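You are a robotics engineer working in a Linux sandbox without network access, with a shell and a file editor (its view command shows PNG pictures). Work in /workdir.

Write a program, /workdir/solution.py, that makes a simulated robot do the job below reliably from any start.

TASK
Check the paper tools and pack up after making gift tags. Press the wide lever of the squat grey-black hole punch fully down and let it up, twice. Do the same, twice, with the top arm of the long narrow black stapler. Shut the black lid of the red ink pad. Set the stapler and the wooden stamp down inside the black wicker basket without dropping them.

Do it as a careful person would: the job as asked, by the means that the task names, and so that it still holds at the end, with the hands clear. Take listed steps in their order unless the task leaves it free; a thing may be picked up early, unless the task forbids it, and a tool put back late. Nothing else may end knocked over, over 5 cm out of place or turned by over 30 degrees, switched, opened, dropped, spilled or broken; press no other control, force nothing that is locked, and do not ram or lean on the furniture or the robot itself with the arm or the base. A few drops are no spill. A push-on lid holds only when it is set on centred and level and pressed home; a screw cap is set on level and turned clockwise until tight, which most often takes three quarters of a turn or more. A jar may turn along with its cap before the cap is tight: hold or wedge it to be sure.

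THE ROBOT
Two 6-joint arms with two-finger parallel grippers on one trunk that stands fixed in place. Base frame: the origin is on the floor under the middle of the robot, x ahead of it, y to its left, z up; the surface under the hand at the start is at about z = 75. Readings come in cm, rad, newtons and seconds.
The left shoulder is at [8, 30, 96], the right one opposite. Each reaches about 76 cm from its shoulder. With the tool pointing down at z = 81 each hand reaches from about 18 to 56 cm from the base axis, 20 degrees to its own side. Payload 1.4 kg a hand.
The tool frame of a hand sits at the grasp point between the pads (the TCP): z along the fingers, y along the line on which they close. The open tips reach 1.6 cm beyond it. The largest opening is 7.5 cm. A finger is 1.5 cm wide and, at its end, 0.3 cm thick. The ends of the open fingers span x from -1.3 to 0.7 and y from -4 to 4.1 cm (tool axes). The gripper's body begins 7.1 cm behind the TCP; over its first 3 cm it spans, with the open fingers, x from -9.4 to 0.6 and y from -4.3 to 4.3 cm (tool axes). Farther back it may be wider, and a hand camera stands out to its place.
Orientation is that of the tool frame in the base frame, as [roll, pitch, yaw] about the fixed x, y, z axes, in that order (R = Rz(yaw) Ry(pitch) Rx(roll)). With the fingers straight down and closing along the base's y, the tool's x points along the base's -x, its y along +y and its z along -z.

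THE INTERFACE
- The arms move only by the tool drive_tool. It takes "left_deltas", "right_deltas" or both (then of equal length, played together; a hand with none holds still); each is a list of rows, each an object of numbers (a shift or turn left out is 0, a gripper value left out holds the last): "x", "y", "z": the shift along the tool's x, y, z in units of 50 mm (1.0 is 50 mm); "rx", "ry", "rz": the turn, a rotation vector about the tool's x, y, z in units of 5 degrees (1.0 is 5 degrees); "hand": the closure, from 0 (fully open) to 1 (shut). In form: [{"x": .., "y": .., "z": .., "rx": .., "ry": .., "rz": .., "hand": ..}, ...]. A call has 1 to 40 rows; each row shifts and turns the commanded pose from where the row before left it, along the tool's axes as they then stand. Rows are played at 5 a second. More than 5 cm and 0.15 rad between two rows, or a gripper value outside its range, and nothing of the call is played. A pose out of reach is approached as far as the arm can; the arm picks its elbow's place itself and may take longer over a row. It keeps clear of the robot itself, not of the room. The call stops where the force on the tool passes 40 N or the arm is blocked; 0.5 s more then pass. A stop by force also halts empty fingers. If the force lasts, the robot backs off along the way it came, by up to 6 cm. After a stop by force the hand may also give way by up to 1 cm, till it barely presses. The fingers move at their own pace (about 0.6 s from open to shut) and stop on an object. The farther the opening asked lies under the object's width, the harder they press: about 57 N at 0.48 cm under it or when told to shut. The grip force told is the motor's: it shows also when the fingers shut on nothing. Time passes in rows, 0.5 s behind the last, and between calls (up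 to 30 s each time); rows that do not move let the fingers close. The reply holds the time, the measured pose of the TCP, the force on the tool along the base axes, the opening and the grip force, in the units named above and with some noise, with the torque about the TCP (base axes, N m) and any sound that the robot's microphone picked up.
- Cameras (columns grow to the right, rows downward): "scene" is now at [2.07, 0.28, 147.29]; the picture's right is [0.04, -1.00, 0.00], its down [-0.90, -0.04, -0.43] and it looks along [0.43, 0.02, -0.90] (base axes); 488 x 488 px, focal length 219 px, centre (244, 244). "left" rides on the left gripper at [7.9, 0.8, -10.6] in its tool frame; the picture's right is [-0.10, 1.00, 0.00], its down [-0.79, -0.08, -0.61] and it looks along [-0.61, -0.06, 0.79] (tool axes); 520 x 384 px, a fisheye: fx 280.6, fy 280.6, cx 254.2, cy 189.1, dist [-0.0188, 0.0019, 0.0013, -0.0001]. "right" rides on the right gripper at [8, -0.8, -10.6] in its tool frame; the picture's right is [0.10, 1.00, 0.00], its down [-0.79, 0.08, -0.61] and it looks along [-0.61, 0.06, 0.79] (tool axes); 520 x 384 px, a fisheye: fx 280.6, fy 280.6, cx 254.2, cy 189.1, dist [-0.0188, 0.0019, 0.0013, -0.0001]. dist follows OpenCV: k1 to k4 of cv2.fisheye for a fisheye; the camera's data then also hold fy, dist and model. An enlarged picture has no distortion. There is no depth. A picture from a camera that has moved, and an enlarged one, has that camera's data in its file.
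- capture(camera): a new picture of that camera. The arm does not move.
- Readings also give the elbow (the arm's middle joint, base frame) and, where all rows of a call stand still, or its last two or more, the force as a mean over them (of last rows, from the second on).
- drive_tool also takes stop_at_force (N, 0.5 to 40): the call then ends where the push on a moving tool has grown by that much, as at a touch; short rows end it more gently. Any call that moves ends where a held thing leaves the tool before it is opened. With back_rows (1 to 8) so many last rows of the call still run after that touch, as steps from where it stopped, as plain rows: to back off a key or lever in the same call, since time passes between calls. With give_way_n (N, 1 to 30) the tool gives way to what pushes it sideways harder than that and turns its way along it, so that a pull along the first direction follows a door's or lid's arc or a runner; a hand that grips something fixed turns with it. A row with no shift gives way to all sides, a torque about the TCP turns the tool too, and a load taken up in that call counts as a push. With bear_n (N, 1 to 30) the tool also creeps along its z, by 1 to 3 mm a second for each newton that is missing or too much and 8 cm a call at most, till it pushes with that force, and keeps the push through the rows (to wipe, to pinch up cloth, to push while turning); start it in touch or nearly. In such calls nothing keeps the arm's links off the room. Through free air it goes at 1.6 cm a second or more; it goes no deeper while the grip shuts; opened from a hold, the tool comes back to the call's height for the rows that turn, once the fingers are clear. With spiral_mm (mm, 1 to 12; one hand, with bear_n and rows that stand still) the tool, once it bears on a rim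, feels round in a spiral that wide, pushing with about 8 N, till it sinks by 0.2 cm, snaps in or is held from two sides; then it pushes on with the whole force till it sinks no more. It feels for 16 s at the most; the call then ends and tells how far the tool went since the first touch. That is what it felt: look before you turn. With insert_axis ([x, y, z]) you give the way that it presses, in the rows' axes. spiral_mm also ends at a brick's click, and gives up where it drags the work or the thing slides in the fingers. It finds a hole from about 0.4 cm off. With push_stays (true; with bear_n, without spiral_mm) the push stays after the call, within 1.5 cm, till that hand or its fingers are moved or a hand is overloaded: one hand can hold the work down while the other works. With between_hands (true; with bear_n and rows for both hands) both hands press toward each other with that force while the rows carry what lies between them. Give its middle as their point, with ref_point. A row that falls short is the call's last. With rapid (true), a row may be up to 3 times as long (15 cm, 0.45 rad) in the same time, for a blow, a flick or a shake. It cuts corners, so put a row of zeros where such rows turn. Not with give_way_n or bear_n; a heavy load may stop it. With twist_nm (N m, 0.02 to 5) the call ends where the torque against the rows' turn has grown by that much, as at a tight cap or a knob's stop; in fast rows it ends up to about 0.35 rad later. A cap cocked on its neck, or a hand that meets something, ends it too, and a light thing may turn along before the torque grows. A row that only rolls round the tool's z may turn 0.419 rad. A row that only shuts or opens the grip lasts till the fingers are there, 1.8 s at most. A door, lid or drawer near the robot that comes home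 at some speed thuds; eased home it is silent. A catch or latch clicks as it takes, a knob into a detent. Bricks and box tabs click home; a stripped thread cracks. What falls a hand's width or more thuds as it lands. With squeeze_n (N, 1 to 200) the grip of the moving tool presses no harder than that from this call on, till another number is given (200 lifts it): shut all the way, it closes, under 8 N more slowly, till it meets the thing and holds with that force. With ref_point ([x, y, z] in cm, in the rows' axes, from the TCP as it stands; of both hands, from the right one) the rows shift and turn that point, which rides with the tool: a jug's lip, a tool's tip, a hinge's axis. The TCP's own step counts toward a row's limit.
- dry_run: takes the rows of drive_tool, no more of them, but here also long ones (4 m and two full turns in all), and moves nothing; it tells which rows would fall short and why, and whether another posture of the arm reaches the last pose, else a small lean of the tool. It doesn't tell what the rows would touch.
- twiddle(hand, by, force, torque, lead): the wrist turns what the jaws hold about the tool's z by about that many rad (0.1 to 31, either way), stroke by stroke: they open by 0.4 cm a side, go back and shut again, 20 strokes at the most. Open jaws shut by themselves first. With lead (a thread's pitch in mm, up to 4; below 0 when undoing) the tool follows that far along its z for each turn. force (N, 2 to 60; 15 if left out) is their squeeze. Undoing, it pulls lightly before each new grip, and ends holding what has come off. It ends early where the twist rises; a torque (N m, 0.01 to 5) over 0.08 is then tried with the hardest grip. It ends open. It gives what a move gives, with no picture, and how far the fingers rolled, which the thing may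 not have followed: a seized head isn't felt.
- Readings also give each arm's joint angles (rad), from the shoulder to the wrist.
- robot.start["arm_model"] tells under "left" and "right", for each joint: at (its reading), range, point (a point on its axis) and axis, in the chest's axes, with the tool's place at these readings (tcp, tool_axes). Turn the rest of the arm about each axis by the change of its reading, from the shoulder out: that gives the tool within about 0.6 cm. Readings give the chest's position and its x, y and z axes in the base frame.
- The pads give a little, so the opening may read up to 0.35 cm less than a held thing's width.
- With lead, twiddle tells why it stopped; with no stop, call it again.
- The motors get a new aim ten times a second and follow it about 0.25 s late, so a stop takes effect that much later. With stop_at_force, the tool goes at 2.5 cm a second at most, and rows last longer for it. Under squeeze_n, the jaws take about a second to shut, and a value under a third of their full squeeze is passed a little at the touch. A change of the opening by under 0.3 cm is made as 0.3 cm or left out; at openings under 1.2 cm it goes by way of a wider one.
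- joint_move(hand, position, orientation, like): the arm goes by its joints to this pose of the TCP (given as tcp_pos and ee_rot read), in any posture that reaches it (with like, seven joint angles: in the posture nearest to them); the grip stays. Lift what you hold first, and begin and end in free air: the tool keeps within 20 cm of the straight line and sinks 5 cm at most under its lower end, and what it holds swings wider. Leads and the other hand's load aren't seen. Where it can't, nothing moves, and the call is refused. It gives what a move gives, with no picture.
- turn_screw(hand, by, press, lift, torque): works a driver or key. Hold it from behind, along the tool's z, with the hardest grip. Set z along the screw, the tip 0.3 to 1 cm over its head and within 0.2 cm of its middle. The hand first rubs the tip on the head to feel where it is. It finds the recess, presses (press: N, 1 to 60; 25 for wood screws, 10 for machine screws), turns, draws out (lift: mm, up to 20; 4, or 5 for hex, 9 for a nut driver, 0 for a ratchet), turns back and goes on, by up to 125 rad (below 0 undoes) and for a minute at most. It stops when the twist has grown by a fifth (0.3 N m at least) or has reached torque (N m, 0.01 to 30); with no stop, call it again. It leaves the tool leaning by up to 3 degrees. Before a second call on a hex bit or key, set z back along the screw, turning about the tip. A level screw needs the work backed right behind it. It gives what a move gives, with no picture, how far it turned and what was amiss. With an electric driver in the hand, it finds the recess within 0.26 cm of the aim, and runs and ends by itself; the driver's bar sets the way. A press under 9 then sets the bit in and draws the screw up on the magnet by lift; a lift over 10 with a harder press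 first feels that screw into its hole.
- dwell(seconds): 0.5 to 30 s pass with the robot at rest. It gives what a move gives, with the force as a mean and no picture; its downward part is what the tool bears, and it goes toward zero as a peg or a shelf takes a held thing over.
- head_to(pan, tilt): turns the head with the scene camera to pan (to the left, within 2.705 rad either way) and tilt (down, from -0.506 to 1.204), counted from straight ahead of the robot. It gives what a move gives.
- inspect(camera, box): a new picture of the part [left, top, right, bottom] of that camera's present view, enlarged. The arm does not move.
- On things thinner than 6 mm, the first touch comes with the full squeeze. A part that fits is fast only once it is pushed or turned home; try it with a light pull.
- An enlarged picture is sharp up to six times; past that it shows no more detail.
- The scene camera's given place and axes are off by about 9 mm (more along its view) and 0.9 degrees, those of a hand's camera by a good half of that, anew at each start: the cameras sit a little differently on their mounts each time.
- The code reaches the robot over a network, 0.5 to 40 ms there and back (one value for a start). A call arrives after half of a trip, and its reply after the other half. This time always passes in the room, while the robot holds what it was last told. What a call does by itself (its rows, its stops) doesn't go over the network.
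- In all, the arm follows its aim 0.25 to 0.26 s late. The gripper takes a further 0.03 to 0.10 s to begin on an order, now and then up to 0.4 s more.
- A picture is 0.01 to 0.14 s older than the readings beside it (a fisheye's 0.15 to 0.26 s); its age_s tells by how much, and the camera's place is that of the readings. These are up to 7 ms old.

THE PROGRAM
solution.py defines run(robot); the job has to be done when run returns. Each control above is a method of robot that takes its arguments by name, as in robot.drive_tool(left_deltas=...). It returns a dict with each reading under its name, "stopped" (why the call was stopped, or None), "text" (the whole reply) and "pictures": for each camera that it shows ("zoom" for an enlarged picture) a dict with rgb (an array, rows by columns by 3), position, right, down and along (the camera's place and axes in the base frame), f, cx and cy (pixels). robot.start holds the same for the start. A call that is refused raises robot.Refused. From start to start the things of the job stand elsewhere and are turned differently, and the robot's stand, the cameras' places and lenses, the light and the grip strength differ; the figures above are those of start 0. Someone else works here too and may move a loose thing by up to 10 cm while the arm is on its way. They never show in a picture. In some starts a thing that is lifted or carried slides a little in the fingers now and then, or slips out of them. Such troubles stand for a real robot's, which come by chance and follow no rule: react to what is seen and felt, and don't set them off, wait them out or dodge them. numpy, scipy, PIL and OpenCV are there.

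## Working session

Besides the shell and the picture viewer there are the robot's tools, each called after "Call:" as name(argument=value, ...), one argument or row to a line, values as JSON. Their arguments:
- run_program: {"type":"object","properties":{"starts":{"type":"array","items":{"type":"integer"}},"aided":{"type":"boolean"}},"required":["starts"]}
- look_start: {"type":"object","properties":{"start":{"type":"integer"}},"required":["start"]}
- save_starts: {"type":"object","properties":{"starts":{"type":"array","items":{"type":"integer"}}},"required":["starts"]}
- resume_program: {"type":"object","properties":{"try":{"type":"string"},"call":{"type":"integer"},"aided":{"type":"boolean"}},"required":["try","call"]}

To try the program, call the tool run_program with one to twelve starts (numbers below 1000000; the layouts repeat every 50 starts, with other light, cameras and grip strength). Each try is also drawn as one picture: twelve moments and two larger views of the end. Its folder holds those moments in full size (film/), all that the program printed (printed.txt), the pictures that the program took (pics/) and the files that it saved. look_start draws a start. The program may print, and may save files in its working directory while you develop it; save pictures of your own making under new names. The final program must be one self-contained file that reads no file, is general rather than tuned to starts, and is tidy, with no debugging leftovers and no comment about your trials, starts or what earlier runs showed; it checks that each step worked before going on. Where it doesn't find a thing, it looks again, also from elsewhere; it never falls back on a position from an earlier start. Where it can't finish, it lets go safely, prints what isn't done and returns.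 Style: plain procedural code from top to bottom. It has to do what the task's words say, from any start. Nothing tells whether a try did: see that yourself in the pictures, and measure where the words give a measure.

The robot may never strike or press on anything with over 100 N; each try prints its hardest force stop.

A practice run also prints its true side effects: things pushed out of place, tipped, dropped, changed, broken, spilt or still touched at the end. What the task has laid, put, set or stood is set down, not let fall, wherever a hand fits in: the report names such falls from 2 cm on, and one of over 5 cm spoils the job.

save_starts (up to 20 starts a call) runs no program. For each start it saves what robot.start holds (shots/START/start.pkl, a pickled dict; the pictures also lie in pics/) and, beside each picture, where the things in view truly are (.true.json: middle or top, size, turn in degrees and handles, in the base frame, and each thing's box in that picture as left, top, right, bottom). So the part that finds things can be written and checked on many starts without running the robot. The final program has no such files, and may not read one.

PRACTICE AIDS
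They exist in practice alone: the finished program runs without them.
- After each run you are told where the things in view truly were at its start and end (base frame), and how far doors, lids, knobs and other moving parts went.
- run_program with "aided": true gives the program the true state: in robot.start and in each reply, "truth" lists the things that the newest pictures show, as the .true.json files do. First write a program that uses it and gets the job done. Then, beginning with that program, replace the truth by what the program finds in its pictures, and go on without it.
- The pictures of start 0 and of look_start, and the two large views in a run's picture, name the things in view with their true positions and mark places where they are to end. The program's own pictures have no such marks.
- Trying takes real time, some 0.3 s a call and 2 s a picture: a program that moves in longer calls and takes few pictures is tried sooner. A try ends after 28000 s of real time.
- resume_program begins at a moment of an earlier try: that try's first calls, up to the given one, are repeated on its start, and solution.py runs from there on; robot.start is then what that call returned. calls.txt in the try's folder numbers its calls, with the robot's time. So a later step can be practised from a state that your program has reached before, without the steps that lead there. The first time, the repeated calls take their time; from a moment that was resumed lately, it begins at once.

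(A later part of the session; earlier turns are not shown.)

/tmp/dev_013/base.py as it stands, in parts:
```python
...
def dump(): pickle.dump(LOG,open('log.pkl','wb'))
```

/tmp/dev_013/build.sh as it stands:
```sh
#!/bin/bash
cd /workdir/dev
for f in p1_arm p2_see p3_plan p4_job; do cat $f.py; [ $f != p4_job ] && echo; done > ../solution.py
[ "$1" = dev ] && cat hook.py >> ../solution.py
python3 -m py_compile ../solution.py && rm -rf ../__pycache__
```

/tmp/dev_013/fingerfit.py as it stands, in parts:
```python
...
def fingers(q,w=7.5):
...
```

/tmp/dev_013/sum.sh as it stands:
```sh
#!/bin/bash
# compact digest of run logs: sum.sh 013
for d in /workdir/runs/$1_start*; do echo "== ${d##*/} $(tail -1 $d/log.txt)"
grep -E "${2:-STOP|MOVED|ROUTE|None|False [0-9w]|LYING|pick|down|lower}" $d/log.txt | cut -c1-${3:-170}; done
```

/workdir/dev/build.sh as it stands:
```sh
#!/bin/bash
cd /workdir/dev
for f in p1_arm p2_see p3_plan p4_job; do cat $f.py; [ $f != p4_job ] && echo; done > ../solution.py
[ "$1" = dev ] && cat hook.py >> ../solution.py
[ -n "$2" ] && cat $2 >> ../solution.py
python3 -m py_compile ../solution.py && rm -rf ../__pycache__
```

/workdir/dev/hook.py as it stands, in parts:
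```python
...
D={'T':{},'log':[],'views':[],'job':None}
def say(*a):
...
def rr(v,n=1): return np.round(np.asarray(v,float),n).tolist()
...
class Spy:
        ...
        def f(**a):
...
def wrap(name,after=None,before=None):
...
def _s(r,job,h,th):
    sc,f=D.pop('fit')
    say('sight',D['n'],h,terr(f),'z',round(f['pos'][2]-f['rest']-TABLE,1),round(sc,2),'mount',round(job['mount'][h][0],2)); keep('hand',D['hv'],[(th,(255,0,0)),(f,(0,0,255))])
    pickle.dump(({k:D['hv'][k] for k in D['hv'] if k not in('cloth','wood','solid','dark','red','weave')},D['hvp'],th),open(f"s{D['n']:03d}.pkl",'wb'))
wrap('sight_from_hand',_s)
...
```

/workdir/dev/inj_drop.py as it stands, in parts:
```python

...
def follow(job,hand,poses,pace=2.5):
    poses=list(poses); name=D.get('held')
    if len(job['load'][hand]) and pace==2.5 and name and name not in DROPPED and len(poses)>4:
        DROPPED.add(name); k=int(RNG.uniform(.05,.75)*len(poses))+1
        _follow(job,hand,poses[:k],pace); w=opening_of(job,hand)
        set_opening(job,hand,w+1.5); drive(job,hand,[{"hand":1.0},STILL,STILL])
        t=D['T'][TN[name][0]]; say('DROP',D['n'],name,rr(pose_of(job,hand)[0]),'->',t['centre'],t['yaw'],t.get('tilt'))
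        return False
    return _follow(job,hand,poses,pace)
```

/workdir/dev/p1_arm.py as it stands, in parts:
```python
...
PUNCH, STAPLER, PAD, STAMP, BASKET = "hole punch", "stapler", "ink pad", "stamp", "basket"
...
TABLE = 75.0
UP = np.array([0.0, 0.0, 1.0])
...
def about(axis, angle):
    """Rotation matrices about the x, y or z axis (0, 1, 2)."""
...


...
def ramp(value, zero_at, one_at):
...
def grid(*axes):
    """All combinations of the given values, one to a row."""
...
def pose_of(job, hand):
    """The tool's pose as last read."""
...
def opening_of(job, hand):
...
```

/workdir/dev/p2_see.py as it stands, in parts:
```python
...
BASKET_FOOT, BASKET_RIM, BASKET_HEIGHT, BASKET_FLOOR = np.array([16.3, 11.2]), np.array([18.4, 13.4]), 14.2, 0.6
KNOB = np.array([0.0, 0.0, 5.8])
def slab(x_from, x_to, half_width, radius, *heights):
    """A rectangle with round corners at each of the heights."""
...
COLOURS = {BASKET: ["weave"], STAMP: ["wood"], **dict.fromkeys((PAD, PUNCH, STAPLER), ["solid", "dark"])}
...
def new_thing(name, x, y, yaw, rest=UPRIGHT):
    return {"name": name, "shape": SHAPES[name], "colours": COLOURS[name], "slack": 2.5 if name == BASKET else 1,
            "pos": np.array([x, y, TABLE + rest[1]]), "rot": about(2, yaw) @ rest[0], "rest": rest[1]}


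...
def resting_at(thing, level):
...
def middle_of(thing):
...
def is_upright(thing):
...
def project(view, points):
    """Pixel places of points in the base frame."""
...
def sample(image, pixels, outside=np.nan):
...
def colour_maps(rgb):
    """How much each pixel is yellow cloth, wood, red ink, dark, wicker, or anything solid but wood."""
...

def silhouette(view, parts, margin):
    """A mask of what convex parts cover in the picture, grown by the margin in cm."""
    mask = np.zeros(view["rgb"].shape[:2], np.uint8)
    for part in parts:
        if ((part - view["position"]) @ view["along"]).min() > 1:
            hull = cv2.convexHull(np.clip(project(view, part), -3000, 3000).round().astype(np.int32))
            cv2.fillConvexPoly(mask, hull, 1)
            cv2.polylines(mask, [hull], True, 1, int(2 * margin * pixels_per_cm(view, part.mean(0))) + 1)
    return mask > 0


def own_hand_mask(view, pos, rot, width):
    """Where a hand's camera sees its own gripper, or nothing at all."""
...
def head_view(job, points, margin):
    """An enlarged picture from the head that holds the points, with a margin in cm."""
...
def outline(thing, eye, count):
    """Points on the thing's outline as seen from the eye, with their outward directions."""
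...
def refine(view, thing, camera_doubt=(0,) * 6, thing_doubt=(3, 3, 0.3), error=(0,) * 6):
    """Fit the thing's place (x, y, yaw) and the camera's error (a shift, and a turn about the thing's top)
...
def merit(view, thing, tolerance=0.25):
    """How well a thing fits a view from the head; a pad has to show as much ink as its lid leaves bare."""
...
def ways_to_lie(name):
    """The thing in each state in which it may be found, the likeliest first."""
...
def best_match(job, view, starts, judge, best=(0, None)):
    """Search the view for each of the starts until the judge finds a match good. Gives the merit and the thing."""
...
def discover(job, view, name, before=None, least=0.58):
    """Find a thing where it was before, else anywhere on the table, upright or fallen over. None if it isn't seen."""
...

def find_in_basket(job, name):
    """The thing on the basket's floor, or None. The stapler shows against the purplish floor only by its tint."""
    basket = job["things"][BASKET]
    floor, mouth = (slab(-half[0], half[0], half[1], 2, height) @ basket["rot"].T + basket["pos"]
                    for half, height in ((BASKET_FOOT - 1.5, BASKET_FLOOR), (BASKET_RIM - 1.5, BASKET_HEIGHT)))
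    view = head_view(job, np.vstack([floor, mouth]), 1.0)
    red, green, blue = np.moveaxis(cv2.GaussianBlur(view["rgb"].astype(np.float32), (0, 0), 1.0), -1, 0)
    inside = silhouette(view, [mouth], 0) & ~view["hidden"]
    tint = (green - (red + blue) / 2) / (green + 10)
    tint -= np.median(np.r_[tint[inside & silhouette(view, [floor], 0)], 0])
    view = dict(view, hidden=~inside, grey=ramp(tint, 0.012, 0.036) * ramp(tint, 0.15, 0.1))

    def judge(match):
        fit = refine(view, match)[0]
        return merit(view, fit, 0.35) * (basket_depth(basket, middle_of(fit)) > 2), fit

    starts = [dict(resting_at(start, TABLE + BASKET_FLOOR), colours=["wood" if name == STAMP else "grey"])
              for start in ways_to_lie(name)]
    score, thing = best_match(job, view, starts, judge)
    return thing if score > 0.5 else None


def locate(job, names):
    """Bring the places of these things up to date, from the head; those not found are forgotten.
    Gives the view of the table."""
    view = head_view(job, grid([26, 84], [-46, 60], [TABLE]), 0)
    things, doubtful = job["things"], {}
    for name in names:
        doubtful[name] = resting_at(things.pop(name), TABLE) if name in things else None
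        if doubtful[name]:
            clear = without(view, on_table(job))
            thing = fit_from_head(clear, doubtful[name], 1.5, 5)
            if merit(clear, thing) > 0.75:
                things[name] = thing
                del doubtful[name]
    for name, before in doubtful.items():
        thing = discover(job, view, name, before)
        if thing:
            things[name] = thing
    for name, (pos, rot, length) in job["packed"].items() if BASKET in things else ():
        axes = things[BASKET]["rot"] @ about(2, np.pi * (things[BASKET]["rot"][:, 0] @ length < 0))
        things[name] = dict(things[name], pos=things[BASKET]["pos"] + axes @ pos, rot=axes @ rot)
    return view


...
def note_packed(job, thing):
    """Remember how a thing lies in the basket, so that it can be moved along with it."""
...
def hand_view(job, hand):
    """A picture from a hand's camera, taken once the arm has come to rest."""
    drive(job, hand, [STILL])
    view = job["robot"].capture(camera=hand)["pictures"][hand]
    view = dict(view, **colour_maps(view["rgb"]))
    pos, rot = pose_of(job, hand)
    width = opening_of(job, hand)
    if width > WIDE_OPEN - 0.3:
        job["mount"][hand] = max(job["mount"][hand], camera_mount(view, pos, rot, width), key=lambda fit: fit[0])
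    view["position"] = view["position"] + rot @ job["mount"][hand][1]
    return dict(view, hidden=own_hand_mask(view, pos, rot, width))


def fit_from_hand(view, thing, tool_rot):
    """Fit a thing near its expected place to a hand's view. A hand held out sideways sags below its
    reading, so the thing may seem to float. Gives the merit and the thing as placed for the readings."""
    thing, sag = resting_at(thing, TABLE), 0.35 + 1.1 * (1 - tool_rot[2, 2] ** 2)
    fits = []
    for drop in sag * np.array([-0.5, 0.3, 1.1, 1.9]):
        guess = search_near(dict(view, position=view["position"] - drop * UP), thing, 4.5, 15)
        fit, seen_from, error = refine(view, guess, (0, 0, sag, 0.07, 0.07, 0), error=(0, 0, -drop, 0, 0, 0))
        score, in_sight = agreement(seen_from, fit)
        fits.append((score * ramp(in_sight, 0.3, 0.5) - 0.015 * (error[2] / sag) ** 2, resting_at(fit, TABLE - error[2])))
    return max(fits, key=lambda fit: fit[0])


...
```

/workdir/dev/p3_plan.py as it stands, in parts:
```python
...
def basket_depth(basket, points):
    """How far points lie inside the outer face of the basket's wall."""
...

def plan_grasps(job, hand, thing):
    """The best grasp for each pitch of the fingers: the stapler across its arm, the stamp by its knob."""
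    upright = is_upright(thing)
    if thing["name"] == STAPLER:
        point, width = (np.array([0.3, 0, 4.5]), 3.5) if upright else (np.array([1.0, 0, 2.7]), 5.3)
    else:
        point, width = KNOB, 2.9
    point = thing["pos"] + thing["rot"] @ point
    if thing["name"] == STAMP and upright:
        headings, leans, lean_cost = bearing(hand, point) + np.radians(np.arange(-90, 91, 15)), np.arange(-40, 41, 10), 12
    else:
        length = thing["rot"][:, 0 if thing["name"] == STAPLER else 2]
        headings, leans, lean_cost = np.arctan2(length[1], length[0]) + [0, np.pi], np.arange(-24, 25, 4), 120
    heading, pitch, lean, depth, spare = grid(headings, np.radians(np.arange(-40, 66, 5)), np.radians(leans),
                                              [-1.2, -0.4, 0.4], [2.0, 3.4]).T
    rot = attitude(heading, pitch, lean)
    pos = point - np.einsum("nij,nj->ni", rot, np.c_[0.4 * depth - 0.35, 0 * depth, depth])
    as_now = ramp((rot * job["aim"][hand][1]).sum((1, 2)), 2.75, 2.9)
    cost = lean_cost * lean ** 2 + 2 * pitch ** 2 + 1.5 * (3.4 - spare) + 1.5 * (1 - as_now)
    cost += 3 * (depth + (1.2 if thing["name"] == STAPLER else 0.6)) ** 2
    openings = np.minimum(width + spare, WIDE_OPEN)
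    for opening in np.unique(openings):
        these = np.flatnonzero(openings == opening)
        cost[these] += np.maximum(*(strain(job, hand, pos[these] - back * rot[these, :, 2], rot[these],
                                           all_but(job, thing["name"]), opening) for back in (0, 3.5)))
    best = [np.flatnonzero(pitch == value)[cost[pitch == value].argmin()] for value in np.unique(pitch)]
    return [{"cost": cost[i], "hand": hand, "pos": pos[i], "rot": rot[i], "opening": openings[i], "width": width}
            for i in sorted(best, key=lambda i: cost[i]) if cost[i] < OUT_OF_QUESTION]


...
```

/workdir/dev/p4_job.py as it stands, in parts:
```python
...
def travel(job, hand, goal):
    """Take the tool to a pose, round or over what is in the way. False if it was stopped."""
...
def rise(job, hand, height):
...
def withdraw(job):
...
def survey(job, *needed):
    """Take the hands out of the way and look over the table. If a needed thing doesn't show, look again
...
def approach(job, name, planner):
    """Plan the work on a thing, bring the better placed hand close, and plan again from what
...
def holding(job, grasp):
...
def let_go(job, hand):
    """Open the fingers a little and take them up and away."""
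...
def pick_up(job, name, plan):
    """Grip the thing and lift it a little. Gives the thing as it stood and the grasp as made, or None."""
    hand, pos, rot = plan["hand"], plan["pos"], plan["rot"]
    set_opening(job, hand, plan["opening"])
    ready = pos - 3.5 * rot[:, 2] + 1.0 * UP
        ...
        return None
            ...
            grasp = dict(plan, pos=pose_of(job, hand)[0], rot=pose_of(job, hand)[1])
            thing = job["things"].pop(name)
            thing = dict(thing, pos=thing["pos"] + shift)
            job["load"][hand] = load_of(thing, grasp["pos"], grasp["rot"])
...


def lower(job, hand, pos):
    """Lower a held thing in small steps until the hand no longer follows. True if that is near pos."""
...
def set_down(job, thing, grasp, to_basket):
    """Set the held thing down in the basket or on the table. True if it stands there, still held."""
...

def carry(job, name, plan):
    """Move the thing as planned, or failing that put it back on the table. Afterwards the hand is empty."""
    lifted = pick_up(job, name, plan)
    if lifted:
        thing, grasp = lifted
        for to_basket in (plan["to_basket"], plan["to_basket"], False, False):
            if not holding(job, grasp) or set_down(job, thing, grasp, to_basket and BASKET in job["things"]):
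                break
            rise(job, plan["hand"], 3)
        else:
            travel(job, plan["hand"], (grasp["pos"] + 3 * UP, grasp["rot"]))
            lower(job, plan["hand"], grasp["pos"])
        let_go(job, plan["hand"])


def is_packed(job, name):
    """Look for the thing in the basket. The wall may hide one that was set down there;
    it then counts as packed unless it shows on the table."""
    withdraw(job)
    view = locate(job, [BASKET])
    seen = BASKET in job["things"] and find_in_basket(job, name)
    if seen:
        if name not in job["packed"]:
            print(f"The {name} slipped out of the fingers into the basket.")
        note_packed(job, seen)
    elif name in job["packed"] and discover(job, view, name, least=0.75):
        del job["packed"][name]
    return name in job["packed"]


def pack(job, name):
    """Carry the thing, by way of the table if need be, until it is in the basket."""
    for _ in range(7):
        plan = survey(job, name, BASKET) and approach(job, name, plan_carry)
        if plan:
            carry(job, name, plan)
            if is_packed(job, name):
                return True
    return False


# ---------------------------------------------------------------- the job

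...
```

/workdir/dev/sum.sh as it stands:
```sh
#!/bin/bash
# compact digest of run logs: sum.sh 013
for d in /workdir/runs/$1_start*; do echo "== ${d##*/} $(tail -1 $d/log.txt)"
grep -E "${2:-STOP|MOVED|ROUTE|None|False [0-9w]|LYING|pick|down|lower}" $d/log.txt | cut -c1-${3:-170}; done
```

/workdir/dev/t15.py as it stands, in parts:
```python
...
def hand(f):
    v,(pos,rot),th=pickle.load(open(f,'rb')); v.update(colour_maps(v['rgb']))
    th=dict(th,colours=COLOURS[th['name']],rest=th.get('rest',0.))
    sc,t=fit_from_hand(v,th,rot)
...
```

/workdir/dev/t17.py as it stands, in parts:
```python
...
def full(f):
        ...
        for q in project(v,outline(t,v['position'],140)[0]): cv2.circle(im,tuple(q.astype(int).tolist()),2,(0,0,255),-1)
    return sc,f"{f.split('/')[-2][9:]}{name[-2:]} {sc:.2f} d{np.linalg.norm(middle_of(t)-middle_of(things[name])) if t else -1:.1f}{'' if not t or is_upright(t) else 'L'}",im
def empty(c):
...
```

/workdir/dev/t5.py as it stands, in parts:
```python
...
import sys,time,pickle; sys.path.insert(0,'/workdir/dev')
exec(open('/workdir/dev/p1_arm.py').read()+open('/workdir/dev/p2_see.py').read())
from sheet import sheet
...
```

Call:
run_program(
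  starts=[1,8,17,21,22,28],
  aided=true,
)

```text
start 1: the program ran to its end; ended at 242 s after 145 calls; force stops 0; side effects: stamp was dropped, not set down; picture: runs/021_start1/film.png
truly, at the start (base frame, cm): hole punch lever middle [48.0, -10.0, 80.8], turned to -0.0 degrees (shut 0.0, open 16.0); stapler arm middle [57.8, 8.6, 79.1], turned to -0.0 degrees (shut 0.0, open 9.0); ink pad lid middle [66.9, -14.0, 79.4], turned to 100.0 degrees (shut 0.0, open 180.0); stapler middle [57.7, 8.6, 76.6], turned 20.0 degrees; boo basket middle [54.1, 39.1, 84.6], turned 69.0 degrees; boo stamp middle [70.1, -1.7, 78.6], turned 71.0 degrees; hole punch middle [47.0, -10.0, 76.9], turned 90.0 degrees; ink pad middle [62.0, -14.0, 75.7], turned -90.0 degrees; pouch of peanut butter cups middle [75.5, -32.5, 84.7], turned -112.0 degrees; tumbler lid middle [73.5, -51.5, 92.0], turned -80.0 degrees; halloween tumbler middle [73.5, -51.5, 83.6], turned -80.0 degrees; straw middle [65.8, -60.0, 75.4], turned -87.0 degrees
truly, at the end (base frame, cm): hole punch lever middle [48.0, -10.0, 80.8], turned to -0.0 degrees (shut 0.0, open 16.0); stapler arm middle [55.9, 44.5, 77.4], turned to -0.0 degrees (shut 0.0, open 9.0); ink pad lid middle [66.9, -14.0, 79.4], turned to 100.0 degrees (shut 0.0, open 180.0); stapler middle [57.9, 43.0, 77.5], turned 57.0 degrees; boo basket middle [54.1, 39.1, 84.6], turned 69.0 degrees; boo stamp middle [77.1, 5.6, 76.5], turned -168.0 degrees; wooden gift tag middle [50.0, 70.0, 75.2], turned -90.0 degrees
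truly, parts that move: hole punch lever turns from 0 (shut) to 16 (open) degrees: -0 at the start, -0 to -0 on the way, -0 at the end; stapler arm turns from 0 (shut) to 9 (open) degrees: -0 at the start, -0 to 9 on the way, -0 at the end; ink pad lid turns from 0 (shut) to 180 (open) degrees: 100 at the start, 100 to 100 on the way, 100 at the end; bath bomb box flap turns from 0 (shut) to 150 (open) degrees: 0 at the start, 0 to 0 on the way, 0 at the end
Not done: set the stamp in the basket

start 8: the program ran to its end; ended at 211 s after 117 calls; force stops 0; side effects: stamp was dropped, not set down; picture: runs/021_start8/film.png
truly, at the start (base frame, cm): hole punch lever middle [38.0, -10.0, 80.8], turned to -0.0 degrees (shut 0.0, open 16.0); stapler arm middle [35.0, 9.5, 79.1], turned to -0.0 degrees (shut 0.0, open 9.0); ink pad lid middle [56.9, -14.0, 79.4], turned to 100.0 degrees (shut 0.0, open 180.0); stapler middle [35.1, 9.4, 76.6], turned 155.0 degrees; boo basket middle [47.8, 41.9, 84.6], turned -153.0 degrees; boo stamp middle [56.7, 10.4, 78.6], turned 162.0 degrees; hole punch middle [37.0, -10.0, 76.9], turned 90.0 degrees; ink pad middle [52.0, -14.0, 75.7], turned -90.0 degrees; pouch of peanut butter cups middle [65.5, -32.5, 84.7], turned -112.0 degrees; tumbler lid middle [63.5, -51.5, 92.0], turned -80.0 degrees; halloween tumbler middle [63.5, -51.5, 83.6], turned -80.0 degrees; straw middle [55.8, -60.0, 75.4], turned -87.0 degrees; wooden gift tag middle [40.0, 70.0, 75.2], turned -90.0 degrees; pouch of crispy chocolates middle [80.0, -41.5, 84.5], turned -102.0 degrees; black bath bomb box middle [74.8, 5.2, 80.4], turned -79.0 degrees
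truly, at the end (base frame, cm): hole punch lever middle [38.0, -10.0, 80.8], turned to -0.0 degrees (shut 0.0, open 16.0); stapler arm middle [51.0, 41.7, 79.7], turned to -0.0 degrees (shut 0.0, open 9.0); ink pad lid middle [56.9, -14.0, 79.4], turned to 100.0 degrees (shut 0.0, open 180.0); stapler middle [51.1, 41.7, 77.2], turned -164.0 degrees; boo basket middle [47.8, 41.9, 84.6], turned -153.0 degrees; boo stamp middle [74.5, 29.1, 76.5], turned -130.0 degrees; wooden gift tag middle [40.0, 70.0, 75.2], turned -90.0 degrees; tumbler lid middle [63.5, -51.5, 92.0], turned -80.0 degrees; straw middle [55.8, -60.0, 75.4], turned -87.0 degrees; halloween tumbler middle [63.5, -51.5, 83.6], turned -80.0 degrees; pouch of peanut butter cups middle [65.5, -32.5, 84.7], turned -112.0 degrees
truly, parts that move: hole punch lever turns from 0 (shut) to 16 (open) degrees: -0 at the start, -0 to -0 on the way, -0 at the end; stapler arm turns from 0 (shut) to 9 (open) degrees: -0 at the start, -0 to 0.1 on the way, -0 at the end; ink pad lid turns from 0 (shut) to 180 (open) degrees: 100 at the start, 100 to 100 on the way, 100 at the end; bath bomb box flap turns from 0 (shut) to 150 (open) degrees: 0 at the start, 0 to 0 on the way, 0 at the end
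Not done: set the stamp in the basket

start 17: the program ran to its end; ended at 206 s after 104 calls; force stops 0; side effects: stamp was dropped, not set down; picture: runs/021_start17/film.png
truly, at the start (base frame, cm): hole punch lever middle [43.0, -20.0, 80.8], turned to -0.0 degrees (shut 0.0, open 16.0); stapler arm middle [41.1, -8.7, 79.1], turned to -0.0 degrees (shut 0.0, open 9.0); ink pad lid middle [61.9, -24.0, 79.4], turned to 100.0 degrees (shut 0.0, open 180.0); stapler middle [41.0, -8.7, 76.6], turned 3.0 degrees; boo basket middle [56.3, 26.5, 84.6], turned -179.0 degrees; boo stamp middle [60.3, 0.6, 78.6], turned -4.0 degrees; hole punch middle [42.0, -20.0, 76.9], turned 90.0 degrees; ink pad middle [57.0, -24.0, 75.7], turned -90.0 degrees; wooden gift tag middle [45.0, 60.0, 75.2], turned -90.0 degrees; pouch of peanut butter cups middle [70.5, -42.5, 84.7], turned -112.0 degrees; wooden gift tag middle [65.0, 60.0, 75.2], turned -90.0 degrees; tumbler lid middle [68.5, -61.5, 92.0], turned -80.0 degrees; halloween tumbler middle [68.5, -61.5, 83.6], turned -80.0 degrees
truly, at the end (base frame, cm): hole punch lever middle [43.0, -20.0, 80.8], turned to -0.0 degrees (shut 0.0, open 16.0); stapler arm middle [61.2, 24.9, 79.7], turned to -0.0 degrees (shut 0.0, open 9.0); ink pad lid middle [61.9, -24.0, 79.4], turned to 100.0 degrees (shut 0.0, open 180.0); stapler middle [61.1, 24.8, 77.2], turned 9.0 degrees; boo basket middle [56.6, 26.5, 84.6], turned -179.0 degrees; boo stamp middle [60.1, -2.8, 76.5], turned 3.0 degrees; wooden gift tag middle [45.0, 60.0, 75.2], turned -90.0 degrees; hole punch middle [42.0, -20.0, 76.9], turned 90.0 degrees; tumbler lid middle [68.5, -61.5, 92.0], turned -80.0 degrees
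truly, parts that move: hole punch lever turns from 0 (shut) to 16 (open) degrees: -0 at the start, -0 to -0 on the way, -0 at the end; stapler arm turns from 0 (shut) to 9 (open) degrees: -0 at the start, -0 to -0 on the way, -0 at the end; ink pad lid turns from 0 (shut) to 180 (open) degrees: 100 at the start, 100 to 100 on the way, 100 at the end; bath bomb box flap turns from 0 (shut) to 150 (open) degrees: 0 at the start, 0 to 0 on the way, 0 at the end
Not done: set the stamp in the basket

start 21: the program ran to its end; ended at 406 s after 182 calls; force stops 0; side effects: none; picture: runs/021_start21/film.png
truly, at the start (base frame, cm): hole punch lever middle [38.0, -20.0, 80.8], turned to -0.0 degrees (shut 0.0, open 16.0); stapler arm middle [39.7, -6.5, 79.1], turned to -0.0 degrees (shut 0.0, open 9.0); ink pad lid middle [56.9, -24.0, 79.4], turned to 100.0 degrees (shut 0.0, open 180.0); stapler middle [39.6, -6.4, 76.6], turned -45.0 degrees; boo basket middle [50.0, 20.0, 84.6], turned 0.0 degrees; boo stamp middle [59.7, -10.9, 78.6], turned -50.0 degrees; hole punch middle [37.0, -20.0, 76.9], turned 90.0 degrees; ink pad middle [52.0, -24.0, 75.7], turned -90.0 degrees; pouch of peanut butter cups middle [65.5, -42.5, 84.7], turned -112.0 degrees; wooden gift tag middle [40.0, 60.0, 75.2], turned -90.0 degrees; wooden gift tag middle [60.0, 60.0, 75.2], turned -90.0 degrees; tumbler lid middle [63.5, -61.5, 92.0], turned -80.0 degrees; halloween tumbler middle [63.5, -61.5, 83.6], turned -80.0 degrees; bath bomb box flap middle [77.3, -17.2, 80.3], turned to 0.0 degrees (shut 0.0, open 150.0); black bath bomb box middle [74.8, -4.8, 80.4], turned -79.0 degrees; straw middle [55.8, -70.0, 75.4], turned -87.0 degrees
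truly, at the end (base frame, cm): hole punch lever middle [38.0, -20.0, 80.8], turned to -0.0 degrees (shut 0.0, open 16.0); stapler arm middle [53.8, 17.9, 79.7], turned to -0.0 degrees (shut 0.0, open 9.0); ink pad lid middle [56.9, -24.0, 79.4], turned to 100.0 degrees (shut 0.0, open 180.0); stapler middle [53.6, 18.0, 77.2], turned -14.0 degrees; boo basket middle [50.2, 20.0, 84.6], turned 0.0 degrees; boo stamp middle [42.4, 24.0, 79.2], turned 125.0 degrees; wooden gift tag middle [40.0, 60.0, 75.2], turned -90.0 degrees; tumbler lid middle [63.5, -61.5, 92.0], turned -80.0 degrees; hole punch middle [37.0, -20.0, 76.9], turned 90.0 degrees; halloween tumbler middle [63.5, -61.5, 83.6], turned -80.0 degrees; pouch of peanut butter cups middle [65.5, -42.5, 84.7], turned -112.0 degrees; wooden gift tag middle [60.0, 60.0, 75.2], turned -90.0 degrees; straw middle [55.8, -70.0, 75.4], turned -87.0 degrees; ink pad middle [52.0, -24.0, 75.7], turned -90.0 degrees
truly, parts that move: hole punch lever turns from 0 (shut) to 16 (open) degrees: -0 at the start, -0 to -0 on the way, -0 at the end; stapler arm turns from 0 (shut) to 9 (open) degrees: -0 at the start, -0 to -0 on the way, -0 at the end; ink pad lid turns from 0 (shut) to 180 (open) degrees: 100 at the start, 100 to 100 on the way, 100 at the end; bath bomb box flap turns from 0 (shut) to 150 (open) degrees: 0 at the start, 0 to 0 on the way, 0 at the end
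All done.

start 22: the program ran to its end; ended at 307 s after 149 calls; force stops 0; side effects: none; picture: runs/021_start22/film.png
truly, at the start (base frame, cm): hole punch lever middle [43.0, -15.0, 80.8], turned to -0.0 degrees (shut 0.0, open 16.0); stapler arm middle [42.3, -3.1, 79.1], turned to -0.0 degrees (shut 0.0, open 9.0); ink pad lid middle [61.9, -19.0, 79.4], turned to 100.0 degrees (shut 0.0, open 180.0); stapler middle [42.2, -3.1, 76.6], turned -8.0 degrees; boo basket middle [44.2, 28.8, 84.6], turned -81.0 degrees; boo stamp middle [66.3, 1.8, 78.6], turned 69.0 degrees; hole punch middle [42.0, -15.0, 76.9], turned 90.0 degrees; ink pad middle [57.0, -19.0, 75.7], turned -90.0 degrees; pouch of peanut butter cups middle [70.5, -37.5, 84.7], turned -112.0 degrees; wooden gift tag middle [45.0, 65.0, 75.2], turned -90.0 degrees; tumbler lid middle [68.5, -56.5, 92.0], turned -80.0 degrees; halloween tumbler middle [68.5, -56.5, 83.6], turned -80.0 degrees; straw middle [60.8, -65.0, 75.4], turned -87.0 degrees
truly, at the end (base frame, cm): hole punch lever middle [43.0, -15.0, 80.8], turned to -0.0 degrees (shut 0.0, open 16.0); stapler arm middle [41.2, 32.0, 79.7], turned to -0.0 degrees (shut 0.0, open 9.0); ink pad lid middle [61.9, -19.0, 79.4], turned to 100.0 degrees (shut 0.0, open 180.0); stapler middle [41.2, 31.9, 77.2], turned 94.0 degrees; boo basket middle [44.2, 29.0, 84.6], turned -82.0 degrees; boo stamp middle [47.2, 20.7, 79.2], turned -31.0 degrees; wooden gift tag middle [45.0, 65.0, 75.2], turned -90.0 degrees; tumbler lid middle [68.5, -56.5, 92.0], turned -80.0 degrees; hole punch middle [42.0, -15.0, 76.9], turned 90.0 degrees; halloween tumbler middle [68.5, -56.5, 83.6], turned -80.0 degrees;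 straw middle [60.8, -65.0, 75.4], turned -87.0 degrees
truly, parts that move: hole punch lever turns from 0 (shut) to 16 (open) degrees: -0 at the start, -0 to -0 on the way, -0 at the end; stapler arm turns from 0 (shut) to 9 (open) degrees: -0 at the start, -0 to -0 on the way, -0 at the end; ink pad lid turns from 0 (shut) to 180 (open) degrees: 100 at the start, 100 to 100 on the way, 100 at the end; bath bomb box flap turns from 0 (shut) to 150 (open) degrees: 0 at the start, 0 to 0 on the way, 0 at the end
All done.

start 28: the program ran to its end; ended at 231 s after 102 calls; force stops 0; side effects: stamp was dropped, not set down; picture: runs/021_start28/film.png
truly, at the start (base frame, cm): hole punch lever middle [43.0, -20.0, 80.8], turned to -0.0 degrees (shut 0.0, open 16.0); stapler arm middle [40.9, -3.3, 79.1], turned to -0.0 degrees (shut 0.0, open 9.0); ink pad lid middle [61.9, -24.0, 79.4], turned to 100.0 degrees (shut 0.0, open 180.0); stapler middle [40.8, -3.2, 76.6], turned -24.0 degrees; boo basket middle [55.0, 20.0, 84.6], turned 0.0 degrees; boo stamp middle [57.7, 2.2, 78.6], turned -152.0 degrees; hole punch middle [42.0, -20.0, 76.9], turned 90.0 degrees; ink pad middle [57.0, -24.0, 75.7], turned -90.0 degrees; wooden gift tag middle [45.0, 60.0, 75.2], turned -90.0 degrees; pouch of peanut butter cups middle [70.5, -42.5, 84.7], turned -112.0 degrees; wooden gift tag middle [65.0, 60.0, 75.2], turned -90.0 degrees; tumbler lid middle [68.5, -61.5, 92.0], turned -80.0 degrees; halloween tumbler middle [68.5, -61.5, 83.6], turned -80.0 degrees
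truly, at the end (base frame, cm): hole punch lever middle [43.0, -20.0, 80.8], turned to -0.0 degrees (shut 0.0, open 16.0); stapler arm middle [59.7, 21.0, 79.7], turned to -0.0 degrees (shut 0.0, open 9.0); ink pad lid middle [61.9, -24.0, 79.4], turned to 100.0 degrees (shut 0.0, open 180.0); stapler middle [59.6, 21.0, 77.2], turned 7.0 degrees; boo basket middle [55.2, 20.0, 84.6], turned 0.0 degrees; boo stamp middle [52.8, 13.9, 79.2], turned -159.0 degrees; wooden gift tag middle [45.0, 60.0, 75.2], turned -90.0 degrees; hole punch middle [42.0, -20.0, 76.9], turned 90.0 degrees; tumbler lid middle [68.5, -61.5, 92.0], turned -80.0 degrees; ink pad middle [57.0, -24.0, 75.7], turned -90.0 degrees; halloween tumbler middle [68.5, -61.5, 83.6], turned -80.0 degrees
truly, parts that move: hole punch lever turns from 0 (shut) to 16 (open) degrees: -0 at the start, -0 to -0 on the way, -0 at the end; stapler arm turns from 0 (shut) to 9 (open) degrees: -0 at the start, -0 to -0 on the way, -0 at the end; ink pad lid turns from 0 (shut) to 180 (open) degrees: 100 at the start, 100 to 100 on the way, 100 at the end; bath bomb box flap turns from 0 (shut) to 150 (open) degrees: 0 at the start, 0 to 0 on the way, 0 at the end
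The stamp slipped out of the fingers into the basket.
All done.
```

```bash
cd /workdir; dev/sum.sh 021 'STOP|DROP|basket |ROUTE|REACH|False|pick|plan|LYING|above|sight.*stamp' 120 | grep -v "insp" | grep -v locate | awk 'BEGIN{p=""} {k=$2 $4 $5; if(k!=p) print; p=k}' | head -150
```

```text
== 021_start1 223 end calls 145 wall 302
41 plan 23 stapler (left,(1.7),25,True)
54 pick 32 stapler True w 3.47 [56.7,8.9,78.2] 4
61 DROP 35 stapler [58,8.9,104.6] -> [58,-2.9,76.9] -4.0 91
61 down 35 False True F [2,-1,2] w 0.0 None [74.9,78.8] 91 -0.0
75 inbasket 41 None
101 sight 56 left apler[-0.2,-1.4]-2LYING z -0.2 0.68 mount 0.47
101 plan 56 stapler (left,(19.8),35,True)
110 check 63 True apler[-0.2,-1.4]-2LYING [-0.1,0,0.1]
117 pick 67 stapler True w 4.82 [57.1,-1.8,77.3] 90
141 down 79 True True F [1,-1,2] w 4.78 apler[0,-2]2LYING [75.5,79.5] 93 9.0
150 inbasket 84 None
187 sight 96 left stamp[-0.8,0.3]-1 z 0.2 0.87 mount 0.47
187 plan 96 stamp (left,(14.2),60,True)
201 pick 106 stamp True w 2.69 [69.5,-1.5,79.6] 3
208 DROP 109 stamp [69.4,-1.5,97.9] -> [77.1,5.6,76.5] -168.0 92
208 down 109 False True F [2,-1,1] w 0.0 None [74.8,78.3] 92 -0.0
223 inbasket 116 None
223 plan 123 stamp None
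== 021_start17 200 end calls 104 wall 235
43 plan 23 stapler (left,(6.6),20,True)
56 pick 33 stapler True w 3.49 [40.2,-8,78.2] 4
64 DROP 36 stapler [52.1,3.8,98.7] -> [51.6,4.1,76.6] 10.0 0
64 down 36 False True F [4,-2,2] w 0.0 None [75,78.2] 0 -0.0
76 inbasket 42 None
96 plan 49 stapler (left,(1.9),25,True)
108 pick 58 stapler True w 3.46 [50.4,4.8,78] 5
124   MOVED boo basket [56.4,26.5,84.6] -179.0 -> [56.6,26.5,84.6] -179.0 tilt 0 call 67
137 inbasket 73 apler[-0.3,0.4]1
164 sight 79 left stamp[-0.5,0.6]2 z -0.0 0.98 mount 0.43
164 plan 79 stamp (left,(6.0),33,True)
178 pick 87 stamp True w 2.59 [59.7,0.8,80.5] 12
185 DROP 90 stamp [60.5,6.4,100.7] -> [60.1,-2.8,76.5] 3.0 92
185 down 90 False True F [1,-2,-1] w 0.0 None [74.8,78.3] 92 -0.0
200 inbasket 97 None
200 plan 99 stamp None
== 021_start21 406 end calls 182 wall 457
50 plan 27 stapler (left,(3.4),35,True)
58 check 33 False apler[-8.2,4]-1 False
58 pick 33 stapler False w 6.91 [47.5,-9.7,76.6] 0
72 inbasket 37 None
104 plan 49 stapler (left,(2.0),25,True)
118 pick 58 stapler True w 3.48 [46.7,-9,78.1] 3
125 DROP 61 stapler [50.9,-2,98.5] -> [50.5,-2,76.6] -30.0 0
125 down 61 False True F [-0,0,-1] w 0.0 None [75,78.2] 0 -0.0
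140 inbasket 68 None
168 plan 78 stapler (right,(13.3),8,False)
184 pick 87 stapler True w 3.45 [49.6,-2.5,78.4] 3
196 down 92 True False F [1,0,3] w 3.45 apler[-0.2,0]-1 [75,78.2] 0 -0.0
209 inbasket 98 None
228 plan 104 stapler (left,(2.3),15,True)
241 pick 113 stapler True w 3.5 [37.4,-1.6,78.4] 3
267 inbasket 126 apler[-0.6,0.3]179
290 sight 131 right stamp[-0.2,-0.3]2 z -0.1 0.97 mount 0.52
290 plan 131 stamp (right,(11.0),22,False)
313 pick 142 stamp True w 2.66 [58.9,-11.4,81] 2
319 DROP 145 stamp [41.4,-4.5,84.1] -> [43.5,-2.8,78.6] 35.0 0
319 down 145 False False F [-0,-1,1] w 0.0 None [75,82.2] 0 -0.0
331 inbasket 151 None
361 sight 158 left stamp[-0.6,1.1]6 z 0.6 0.91 mount 0.47
361 plan 158 stamp (left,(3.4),4,True)
378 pick 169 stamp True w 2.75 [43.1,-2.3,80.8] 2
406 inbasket 182 stamp[-0.5,0.4]0
== 021_start22 307 end calls 149 wall 352
51 plan 27 stapler (left,(3.2),15,True)
65 pick 38 stapler True w 3.49 [41.4,-2.5,78.1] 4
70   MOVED boo basket [44.2,28.8,84.6] -81.0 -> [44.2,29,84.6] -82.0 tilt 0 call 40
73 DROP 41 stapler [44.8,6.9,104.4] -> [37.3,-1,76.6] 19.0 0
73 down 41 False True F [2,-2,1] w 0.0 None [75,78.2] 0 -0.0
85 inbasket 48 None
110 plan 56 stapler (left,(1.3),4,True)
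123 pick 66 stapler True w 3.46 [36.7,-0.4,78.5] 2
151 inbasket 81 apler[-0.4,-0.8]-0
177 sight 88 right stamp[-0.4,0.5]-4 z 2.3 0.65 mount 0.39
191 sight 92 right stamp[-0.7,0.3]-3 z 2.5 0.6 mount 0.39
191 plan 92 stamp (right,(10.8),54,False)
212 pick 102 stamp True w 2.81 [65.8,1.5,80.3] 2
217 DROP 105 stamp [59.4,3.2,84.8] -> [58.5,2.2,78.6] 73.0 0
217 down 105 False False F [1,-0,-1] w 0.0 None [75,82.2] 0 -0.0
231 inbasket 113 None
259 sight 121 left stamp[-0,-0.6]-0 z 1.0 0.93 mount 0.57
259 plan 121 stamp (left,(3.5),31,True)
275 pick 132 stamp True w 2.63 [58.5,2.2,82] 1
307 inbasket 149 stamp[-0.1,-0.8]1
== 021_start28 231 end calls 102 wall 259
48 plan 23 stapler (left,(1.9),20,True)
62 pick 33 stapler True w 3.44 [40.1,-2.7,78.4] 4
69 DROP 36 stapler [40.6,-3.6,98.2] -> [40.4,-2.6,76.6] -22.0 0
69 down 36 False True F [4,-3,2] w 0.0 None [75,78.2] 0 -0.0
83 inbasket 43 None
110 plan 50 stapler (left,(2.6),25,True)
125 pick 60 stapler True w 3.47 [39.4,-1.9,78.4] 4
160 inbasket 76 apler[0.1,-1.2]-1
190 sight 82 left stamp[-0.1,-0.6]-2 z 0.7 0.92 mount 0.42
190 plan 82 stamp (left,(8.0),27,True)
208 pick 93 stamp True w 2.57 [57.8,2.2,82.6] 0
218 DROP 96 stamp [52.4,9.9,101.9] -> [52.8,13.9,79.2] -159.0 0
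218 down 96 False True F [-1,-0,-0] w 0.0 None [75.6,82.8] 0 -0.0
231 inbasket 102 stamp[-0,-0.9]-1
== 021_start8 198 end calls 117 wall 261
48 plan 27 stapler (left,(1.5),15,True)
61 pick 36 stapler True w 3.47 [34.3,10,79.1] 2
68 DROP 39 stapler [39.6,13.2,99.1] -> [40.2,13.7,76.6] 166.0 0
68 down 39 False True F [-2,1,-3] w 0.0 None [75,78.2] 0 -0.0
78 inbasket 45 None
98 plan 52 stapler (left,(2.0),10,True)
112 pick 61 stapler True w 3.46 [39.7,13.9,79.1] 2
135 inbasket 73 apler[-0.1,-1.2]-176
161 sight 80 left stamp[-0.1,-0.9]-0 z 0.8 0.9 mount 0.59
161 plan 80 stamp (left,(4.7),14,True)
178 pick 92 stamp True w 2.69 [56.5,10.6,82] 1
186 DROP 95 stamp [53.4,18.5,101.3] -> [74.5,29.1,76.5] -130.0 92
186 down 95 False True F [-1,0,-3] w 0.0 None [74.8,78.3] 92 -0.0
198 inbasket 101 None
198 plan 107 stamp None
```

```bash
cd /workdir; python3 - <<'EOF'
def sub(p,a,b):
    s=open(p).read(); assert s.count(a)==1,(p,a,s.count(a)); open(p,'w').write(s.replace(a,b))
p='dev/p2_see.py'
s=open(p).read(); a=s.index('def find_in_basket'); b=s.index('def locate')
s=s[:a]+'''def find_in_basket(job, name):
    """The thing on the basket's floor, or None."""
    basket = job["things"][BASKET]
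    mouth = slab(-17, 17, 12, 2, BASKET_HEIGHT) @ basket["rot"].T + basket["pos"]
    view = head_view(job, mouth, 1.0)
    view = with_grey(dict(view, hidden=view["hidden"] | ~silhouette(view, [mouth], 0)), basket)

    def judge(match):
        fit = refine(view, match)[0]
        return merit(view, fit, 0.35) * (basket_depth(basket, middle_of(fit)) > 2), fit

    level, colours = TABLE + BASKET_FLOOR, ["wood" if name == STAMP else "grey"]
    starts = [dict(resting_at(start, level), level=level, colours=colours) for start in ways_to_lie(name)]
    score, thing = best_match(job, view, starts, judge)
    return thing if score > 0.5 else None


'''+s[b:]
open(p,'w').write(s)
sub(p,'''def silhouette(view, parts, margin):''','''def with_grey(view, basket):
    """The view with one more map: the stapler differs from the basket's purplish floor only by its grey tint."""
    red, green, blue = np.moveaxis(cv2.GaussianBlur(view["rgb"].astype(np.float32), (0, 0), 1.0), -1, 0)
    tint = (green - (red + blue) / 2) / (green + 10)
    floor = grid(np.arange(-14, 15), np.arange(-9, 10), [BASKET_FLOOR]) @ basket["rot"].T + basket["pos"]
    floor_tints = sample(np.where(view["hidden"], np.nan, tint), project(view, floor))
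    tint -= np.nanmedian(np.r_[floor_tints, 0])
    return dict(view, grey=ramp(tint, 0.012, 0.036) * ramp(tint, 0.15, 0.1))


def silhouette(view, parts, margin):''')
sub(p,'''"pos": np.array([x, y, TABLE + rest[1]]), "rot": about(2, yaw) @ rest[0], "rest": rest[1]}''','''"pos": np.array([x, y, TABLE + rest[1]]), "rot": about(2, yaw) @ rest[0], "rest": rest[1], "level": TABLE}''')
sub(p,'''    return dict(view, hidden=own_hand_mask(view, pos, rot, width))
''','''    view["hidden"] = own_hand_mask(view, pos, rot, width)
    return with_grey(view, job["things"][BASKET]) if BASKET in job["things"] else view
''')
sub(p,'''    thing, sag = resting_at(thing, TABLE), 0.35 + 1.1 * (1 - tool_rot[2, 2] ** 2)
''','''    thing, sag = resting_at(thing, thing["level"]), 0.35 + 1.1 * (1 - tool_rot[2, 2] ** 2)
''')
sub(p,'''        fits.append((score * ramp(in_sight, 0.3, 0.5) - 0.015 * (error[2] / sag) ** 2, resting_at(fit, TABLE - error[2])))
''','''        score = score * ramp(in_sight, 0.3, 0.5) - 0.015 * (error[2] / sag) ** 2
        fits.append((score, resting_at(fit, thing["level"] - error[2])))
''')
sub(p,'''        doubtful[name] = resting_at(things.pop(name), TABLE) if name in things else None
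''','''        doubtful[name] = dict(resting_at(things.pop(name), TABLE), level=TABLE, colours=COLOURS[name]) if name in things else None
''')
p='dev/p3_plan.py'
s=open(p).read(); a=s.index('def plan_grasps'); b=s.index('    if thing["name"] == STAMP and upright:')
s=s[:a]+'''def hold_of(thing):
    """Where to grip a thing, and how wide it is there: the stapler across its arm, the stamp by its knob,
    and either across its body if it has fallen over."""
    if is_upright(thing):
        point, width = (np.array([0.3, 0, 4.5]), 3.5) if thing["name"] == STAPLER else (KNOB, 2.9)
        return thing["pos"] + thing["rot"] @ point, width
    if thing["name"] == STAPLER:
        point, width = [1.0, 0, 2.7], 5.0
    else:
        point, width = [0, 0, 0.9], 5.2 if abs(thing["rot"][2, 0]) < 0.5 else 3.2
    point = thing["pos"] + thing["rot"] @ point
    return np.r_[point[:2], max(point[2], thing["pos"][2] - thing["rest"] + 2.4)], width


def plan_grasps(job, hand, thing):
    """The best grasp for each pitch of the fingers."""
    point, width = hold_of(thing)
'''+s[b:].replace('if thing["name"] == STAMP and upright:','if thing["name"] == STAMP and is_upright(thing):')
open(p,'w').write(s)
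p='dev/p4_job.py'
sub(p,'''            thing = job["things"].pop(name)
''','''            job["packed"].pop(name, None)
            thing = job["things"].pop(name)
''')
s=open(p).read(); a=s.index('def carry('); b=s.index('# ---------------------------------------------------------------- the job')
s=s[:a]+'''def carry(job, name, plan):
    """Move the thing as planned, or failing that put it back. Afterwards the hand is empty.
    True if the thing was set down in the basket."""
    lifted = pick_up(job, name, plan)
    if not lifted:
        return False
    hand, (thing, grasp) = plan["hand"], lifted
    for to_basket in (plan["to_basket"], plan["to_basket"], False, False):
        if not holding(job, grasp) or set_down(job, thing, grasp, to_basket and BASKET in job["things"]):
            break
        rise(job, hand, 3)
    else:
        travel(job, hand, (grasp["pos"] + 3 * UP, grasp["rot"]))
        lower(job, hand, grasp["pos"])
    let_go(job, hand)
    return name in job["packed"]


def is_packed(job, name):
    """Look for the thing in the basket. The wall may hide one that was set down there;
    it then counts as packed unless it shows on the table."""
    withdraw(job)
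    view = locate(job, [BASKET])
    seen = BASKET in job["things"] and find_in_basket(job, name)
    if seen:
        note_packed(job, seen)
    elif name in job["packed"] and discover(job, view, name, least=0.75):
        del job["packed"][name], job["things"][name]
    return name in job["packed"]


def pack(job, name):
    """Carry the thing, by way of the table if need be, until it has been set down in the basket."""
    for _ in range(7):
        plan = survey(job, name, BASKET) and approach(job, name, plan_carry)
        if plan:
            set_in = carry(job, name, plan)
            if is_packed(job, name) and set_in:
                return True
    if name in job["packed"]:
        print(f"The {name} fell into the basket and could not be set down anew.")
    return name in job["packed"]


'''+s[b:]
open(p,'w').write(s)
p='dev/hook.py'
sub(p,"#INJECT\n",'''def _b(job,h,*a,**k): D['b0']=(D['T'].get('boo basket',{}).get('centre'),job['aim'][h],pose_of(job,h))
def _a(r,job,h,*a,**k):
    c0,aim0,p0=D['b0']; c1=D['T'].get('boo basket',{}).get('centre')
    if c0 and np.linalg.norm(np.array(c0)-c1)>0.12:
        say('  NUDGE',D['n'],h,rr(np.array(c1)-c0),rr(p0[0]),rr(pose_of(job,h)[0]),len(job['load'][h]))
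        pickle.dump((h,aim0,p0,D['path'],pose_of(job,h),dict(job['things']),dict(D['T']),job['load'][h],opening_of(job,h)),open(f"n{D['n']:03d}.pkl",'wb'))
wrap('follow',_a,_b)
wrap('in_steps',lambda r,*a:D.update(path=r))
''')
s=open(p).read().replace("'red','weave')","'red','weave','grey')"); open(p,'w').write(s)
s=open('dev/t17.py').read()
s=s.replace("    return sc,f\"{f.split","""    w=with_grey(dict(hv,**colour_maps(hv['rgb'])),things[BASKET]); hs,ht=fit_from_hand(w,t,hp[1])
    im=np.dstack([w['wood' if name==STAMP else 'grey']*200]*3).astype(np.uint8)
    for q in project(w,outline(ht,w['position'],140)[0]): cv2.circle(im,tuple(q.astype(int).tolist()),2,(0,0,255),-1)
    return hs,f\"h{hs:.2f} {np.linalg.norm(middle_of(ht)-middle_of(things[name])):.1f} {f.split""")
open('dev/t17.py','w').write(s)
EOF
sed -i "s/th=dict(th,colours=COLOURS\[th\['name'\]\],rest=th.get('rest',0.))/th=dict(th,colours=COLOURS[th['name']],rest=th.get('rest',0.),level=TABLE)/" dev/t15.py dev/t11.py
export OMP_NUM_THREADS=1 OPENBLAS_NUM_THREADS=1; python3 dev/t17.py | cut -c1-700
```

```text
h0.60 0.7 0er 0.85 d0.5 | h0.89 0.8 0mp 0.87 d0.2 | h0.56 0.4 2er 0.91 d1.0 | h0.93 1.4 2mp 0.90 d0.7 | h0.61 0.4 27er 0.69 d0.1 | h0.70 0.9 27mp 0.96 d0.4 | h0.69 0.9 29er 0.78 d1.0 | h0.94 0.5 29mp 0.89 d1.5 | h0.64 0.8 4er 0.84 d0.3 | h0.92 0.8 4mp 0.93 d1.2 | h0.68 0.8 54er 0.74 d0.6 | h0.57 0.2 54mp 0.62 d0.5 | h0.63 0.5 6er 0.80 d0.9 | h0.89 0.6 6mp 0.81 d0.7 | h0.69 0.4 62er 0.80 d0.4 | h0.21 0.7 62mp 0.78 d0.4
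[(8, [0.0, 0.0]), (1, [0.0, 0.0]), (17, [0.0, 0.0]), (20, [0.0, 0.0]), (26, [0.0, 0.0]), (3, [0.0, 0.0]), (4, [0.0, 0.0]), (21, [0.0, 0.0]), (12, [0.0, 0.0]), (14, [0.0, 0.0]), (2, [0.0, 0.0]), (22, [0.0, 0.0]), (6, [0.0, 0.0]), (16, [0.0, 0.0]), (18, [0.0, 0.0]), (23, [0.0, 0.0]), (24, [0.0, 0.0]), (25, [0.0, 0.0]), (7, [0.0, 0.0]), (10, [0.0, 0.0]), (11, [0.0, 0.0]), (13, [0.0, 0.0]), (15, [0.0, 0.0]), (19, [0.0, 0.0]), (5, [0.0, 0.0]), (9, [0.0, 0.0]), (0, [0.0, 0.0]), (27, [0.0, 0.0]), (29, [0.0, 0.0]), (54, [0.0, 0.0]), (62, [0.0, 0.0]), (28, [0.0, 0.0])]
```

View /workdir/dev/v.png

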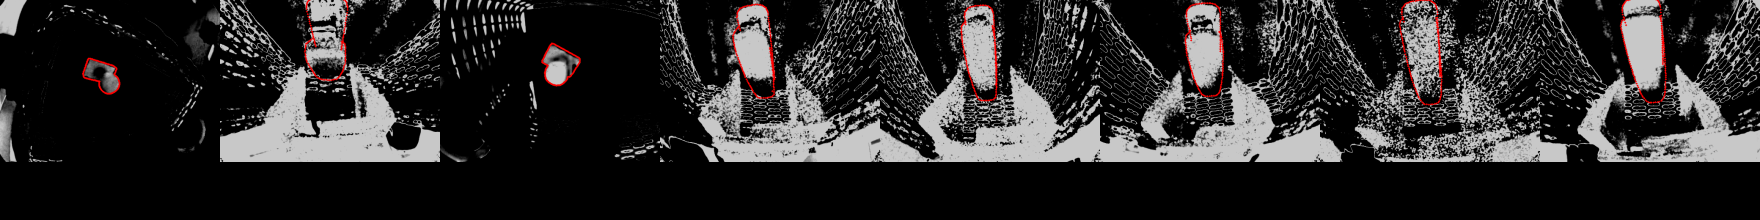

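```bash
cd /workdir; sed -i 's/level, colours = TABLE + BASKET_FLOOR, \["wood" if name == STAMP else "grey"\]/level, colours = TABLE + BASKET_FLOOR, ["wood", "grey"] if name == STAMP else ["grey"]/' dev/p2_see.py; export OMP_NUM_THREADS=1 OPENBLAS_NUM_THREADS=1; python3 dev/t17.py | head -1 | tr '|' '\n' | grep mp | tr '\n' '|'; sed -i 's/RNG.uniform(.05,.75)/RNG.choice([RNG.uniform(.05,.4),RNG.uniform(.8,1)])/' dev/inj_drop.py; dev/build.sh dev inj_drop.py
```

```text
 h0.91 0.6 0mp 0.90 d0.2 | h0.94 1.3 2mp 0.91 d0.7 | h0.91 0.8 27mp 0.98 d0.3 | h0.91 0.5 29mp 0.92 d1.5 | h0.94 0.8 4mp 0.96 d1.2 | h0.55 0.1 54mp 0.64 d0.6 | h0.88 0.6 6mp 0.84 d0.7 | h0.58 0.9 62mp 0.82 d0.4|
```

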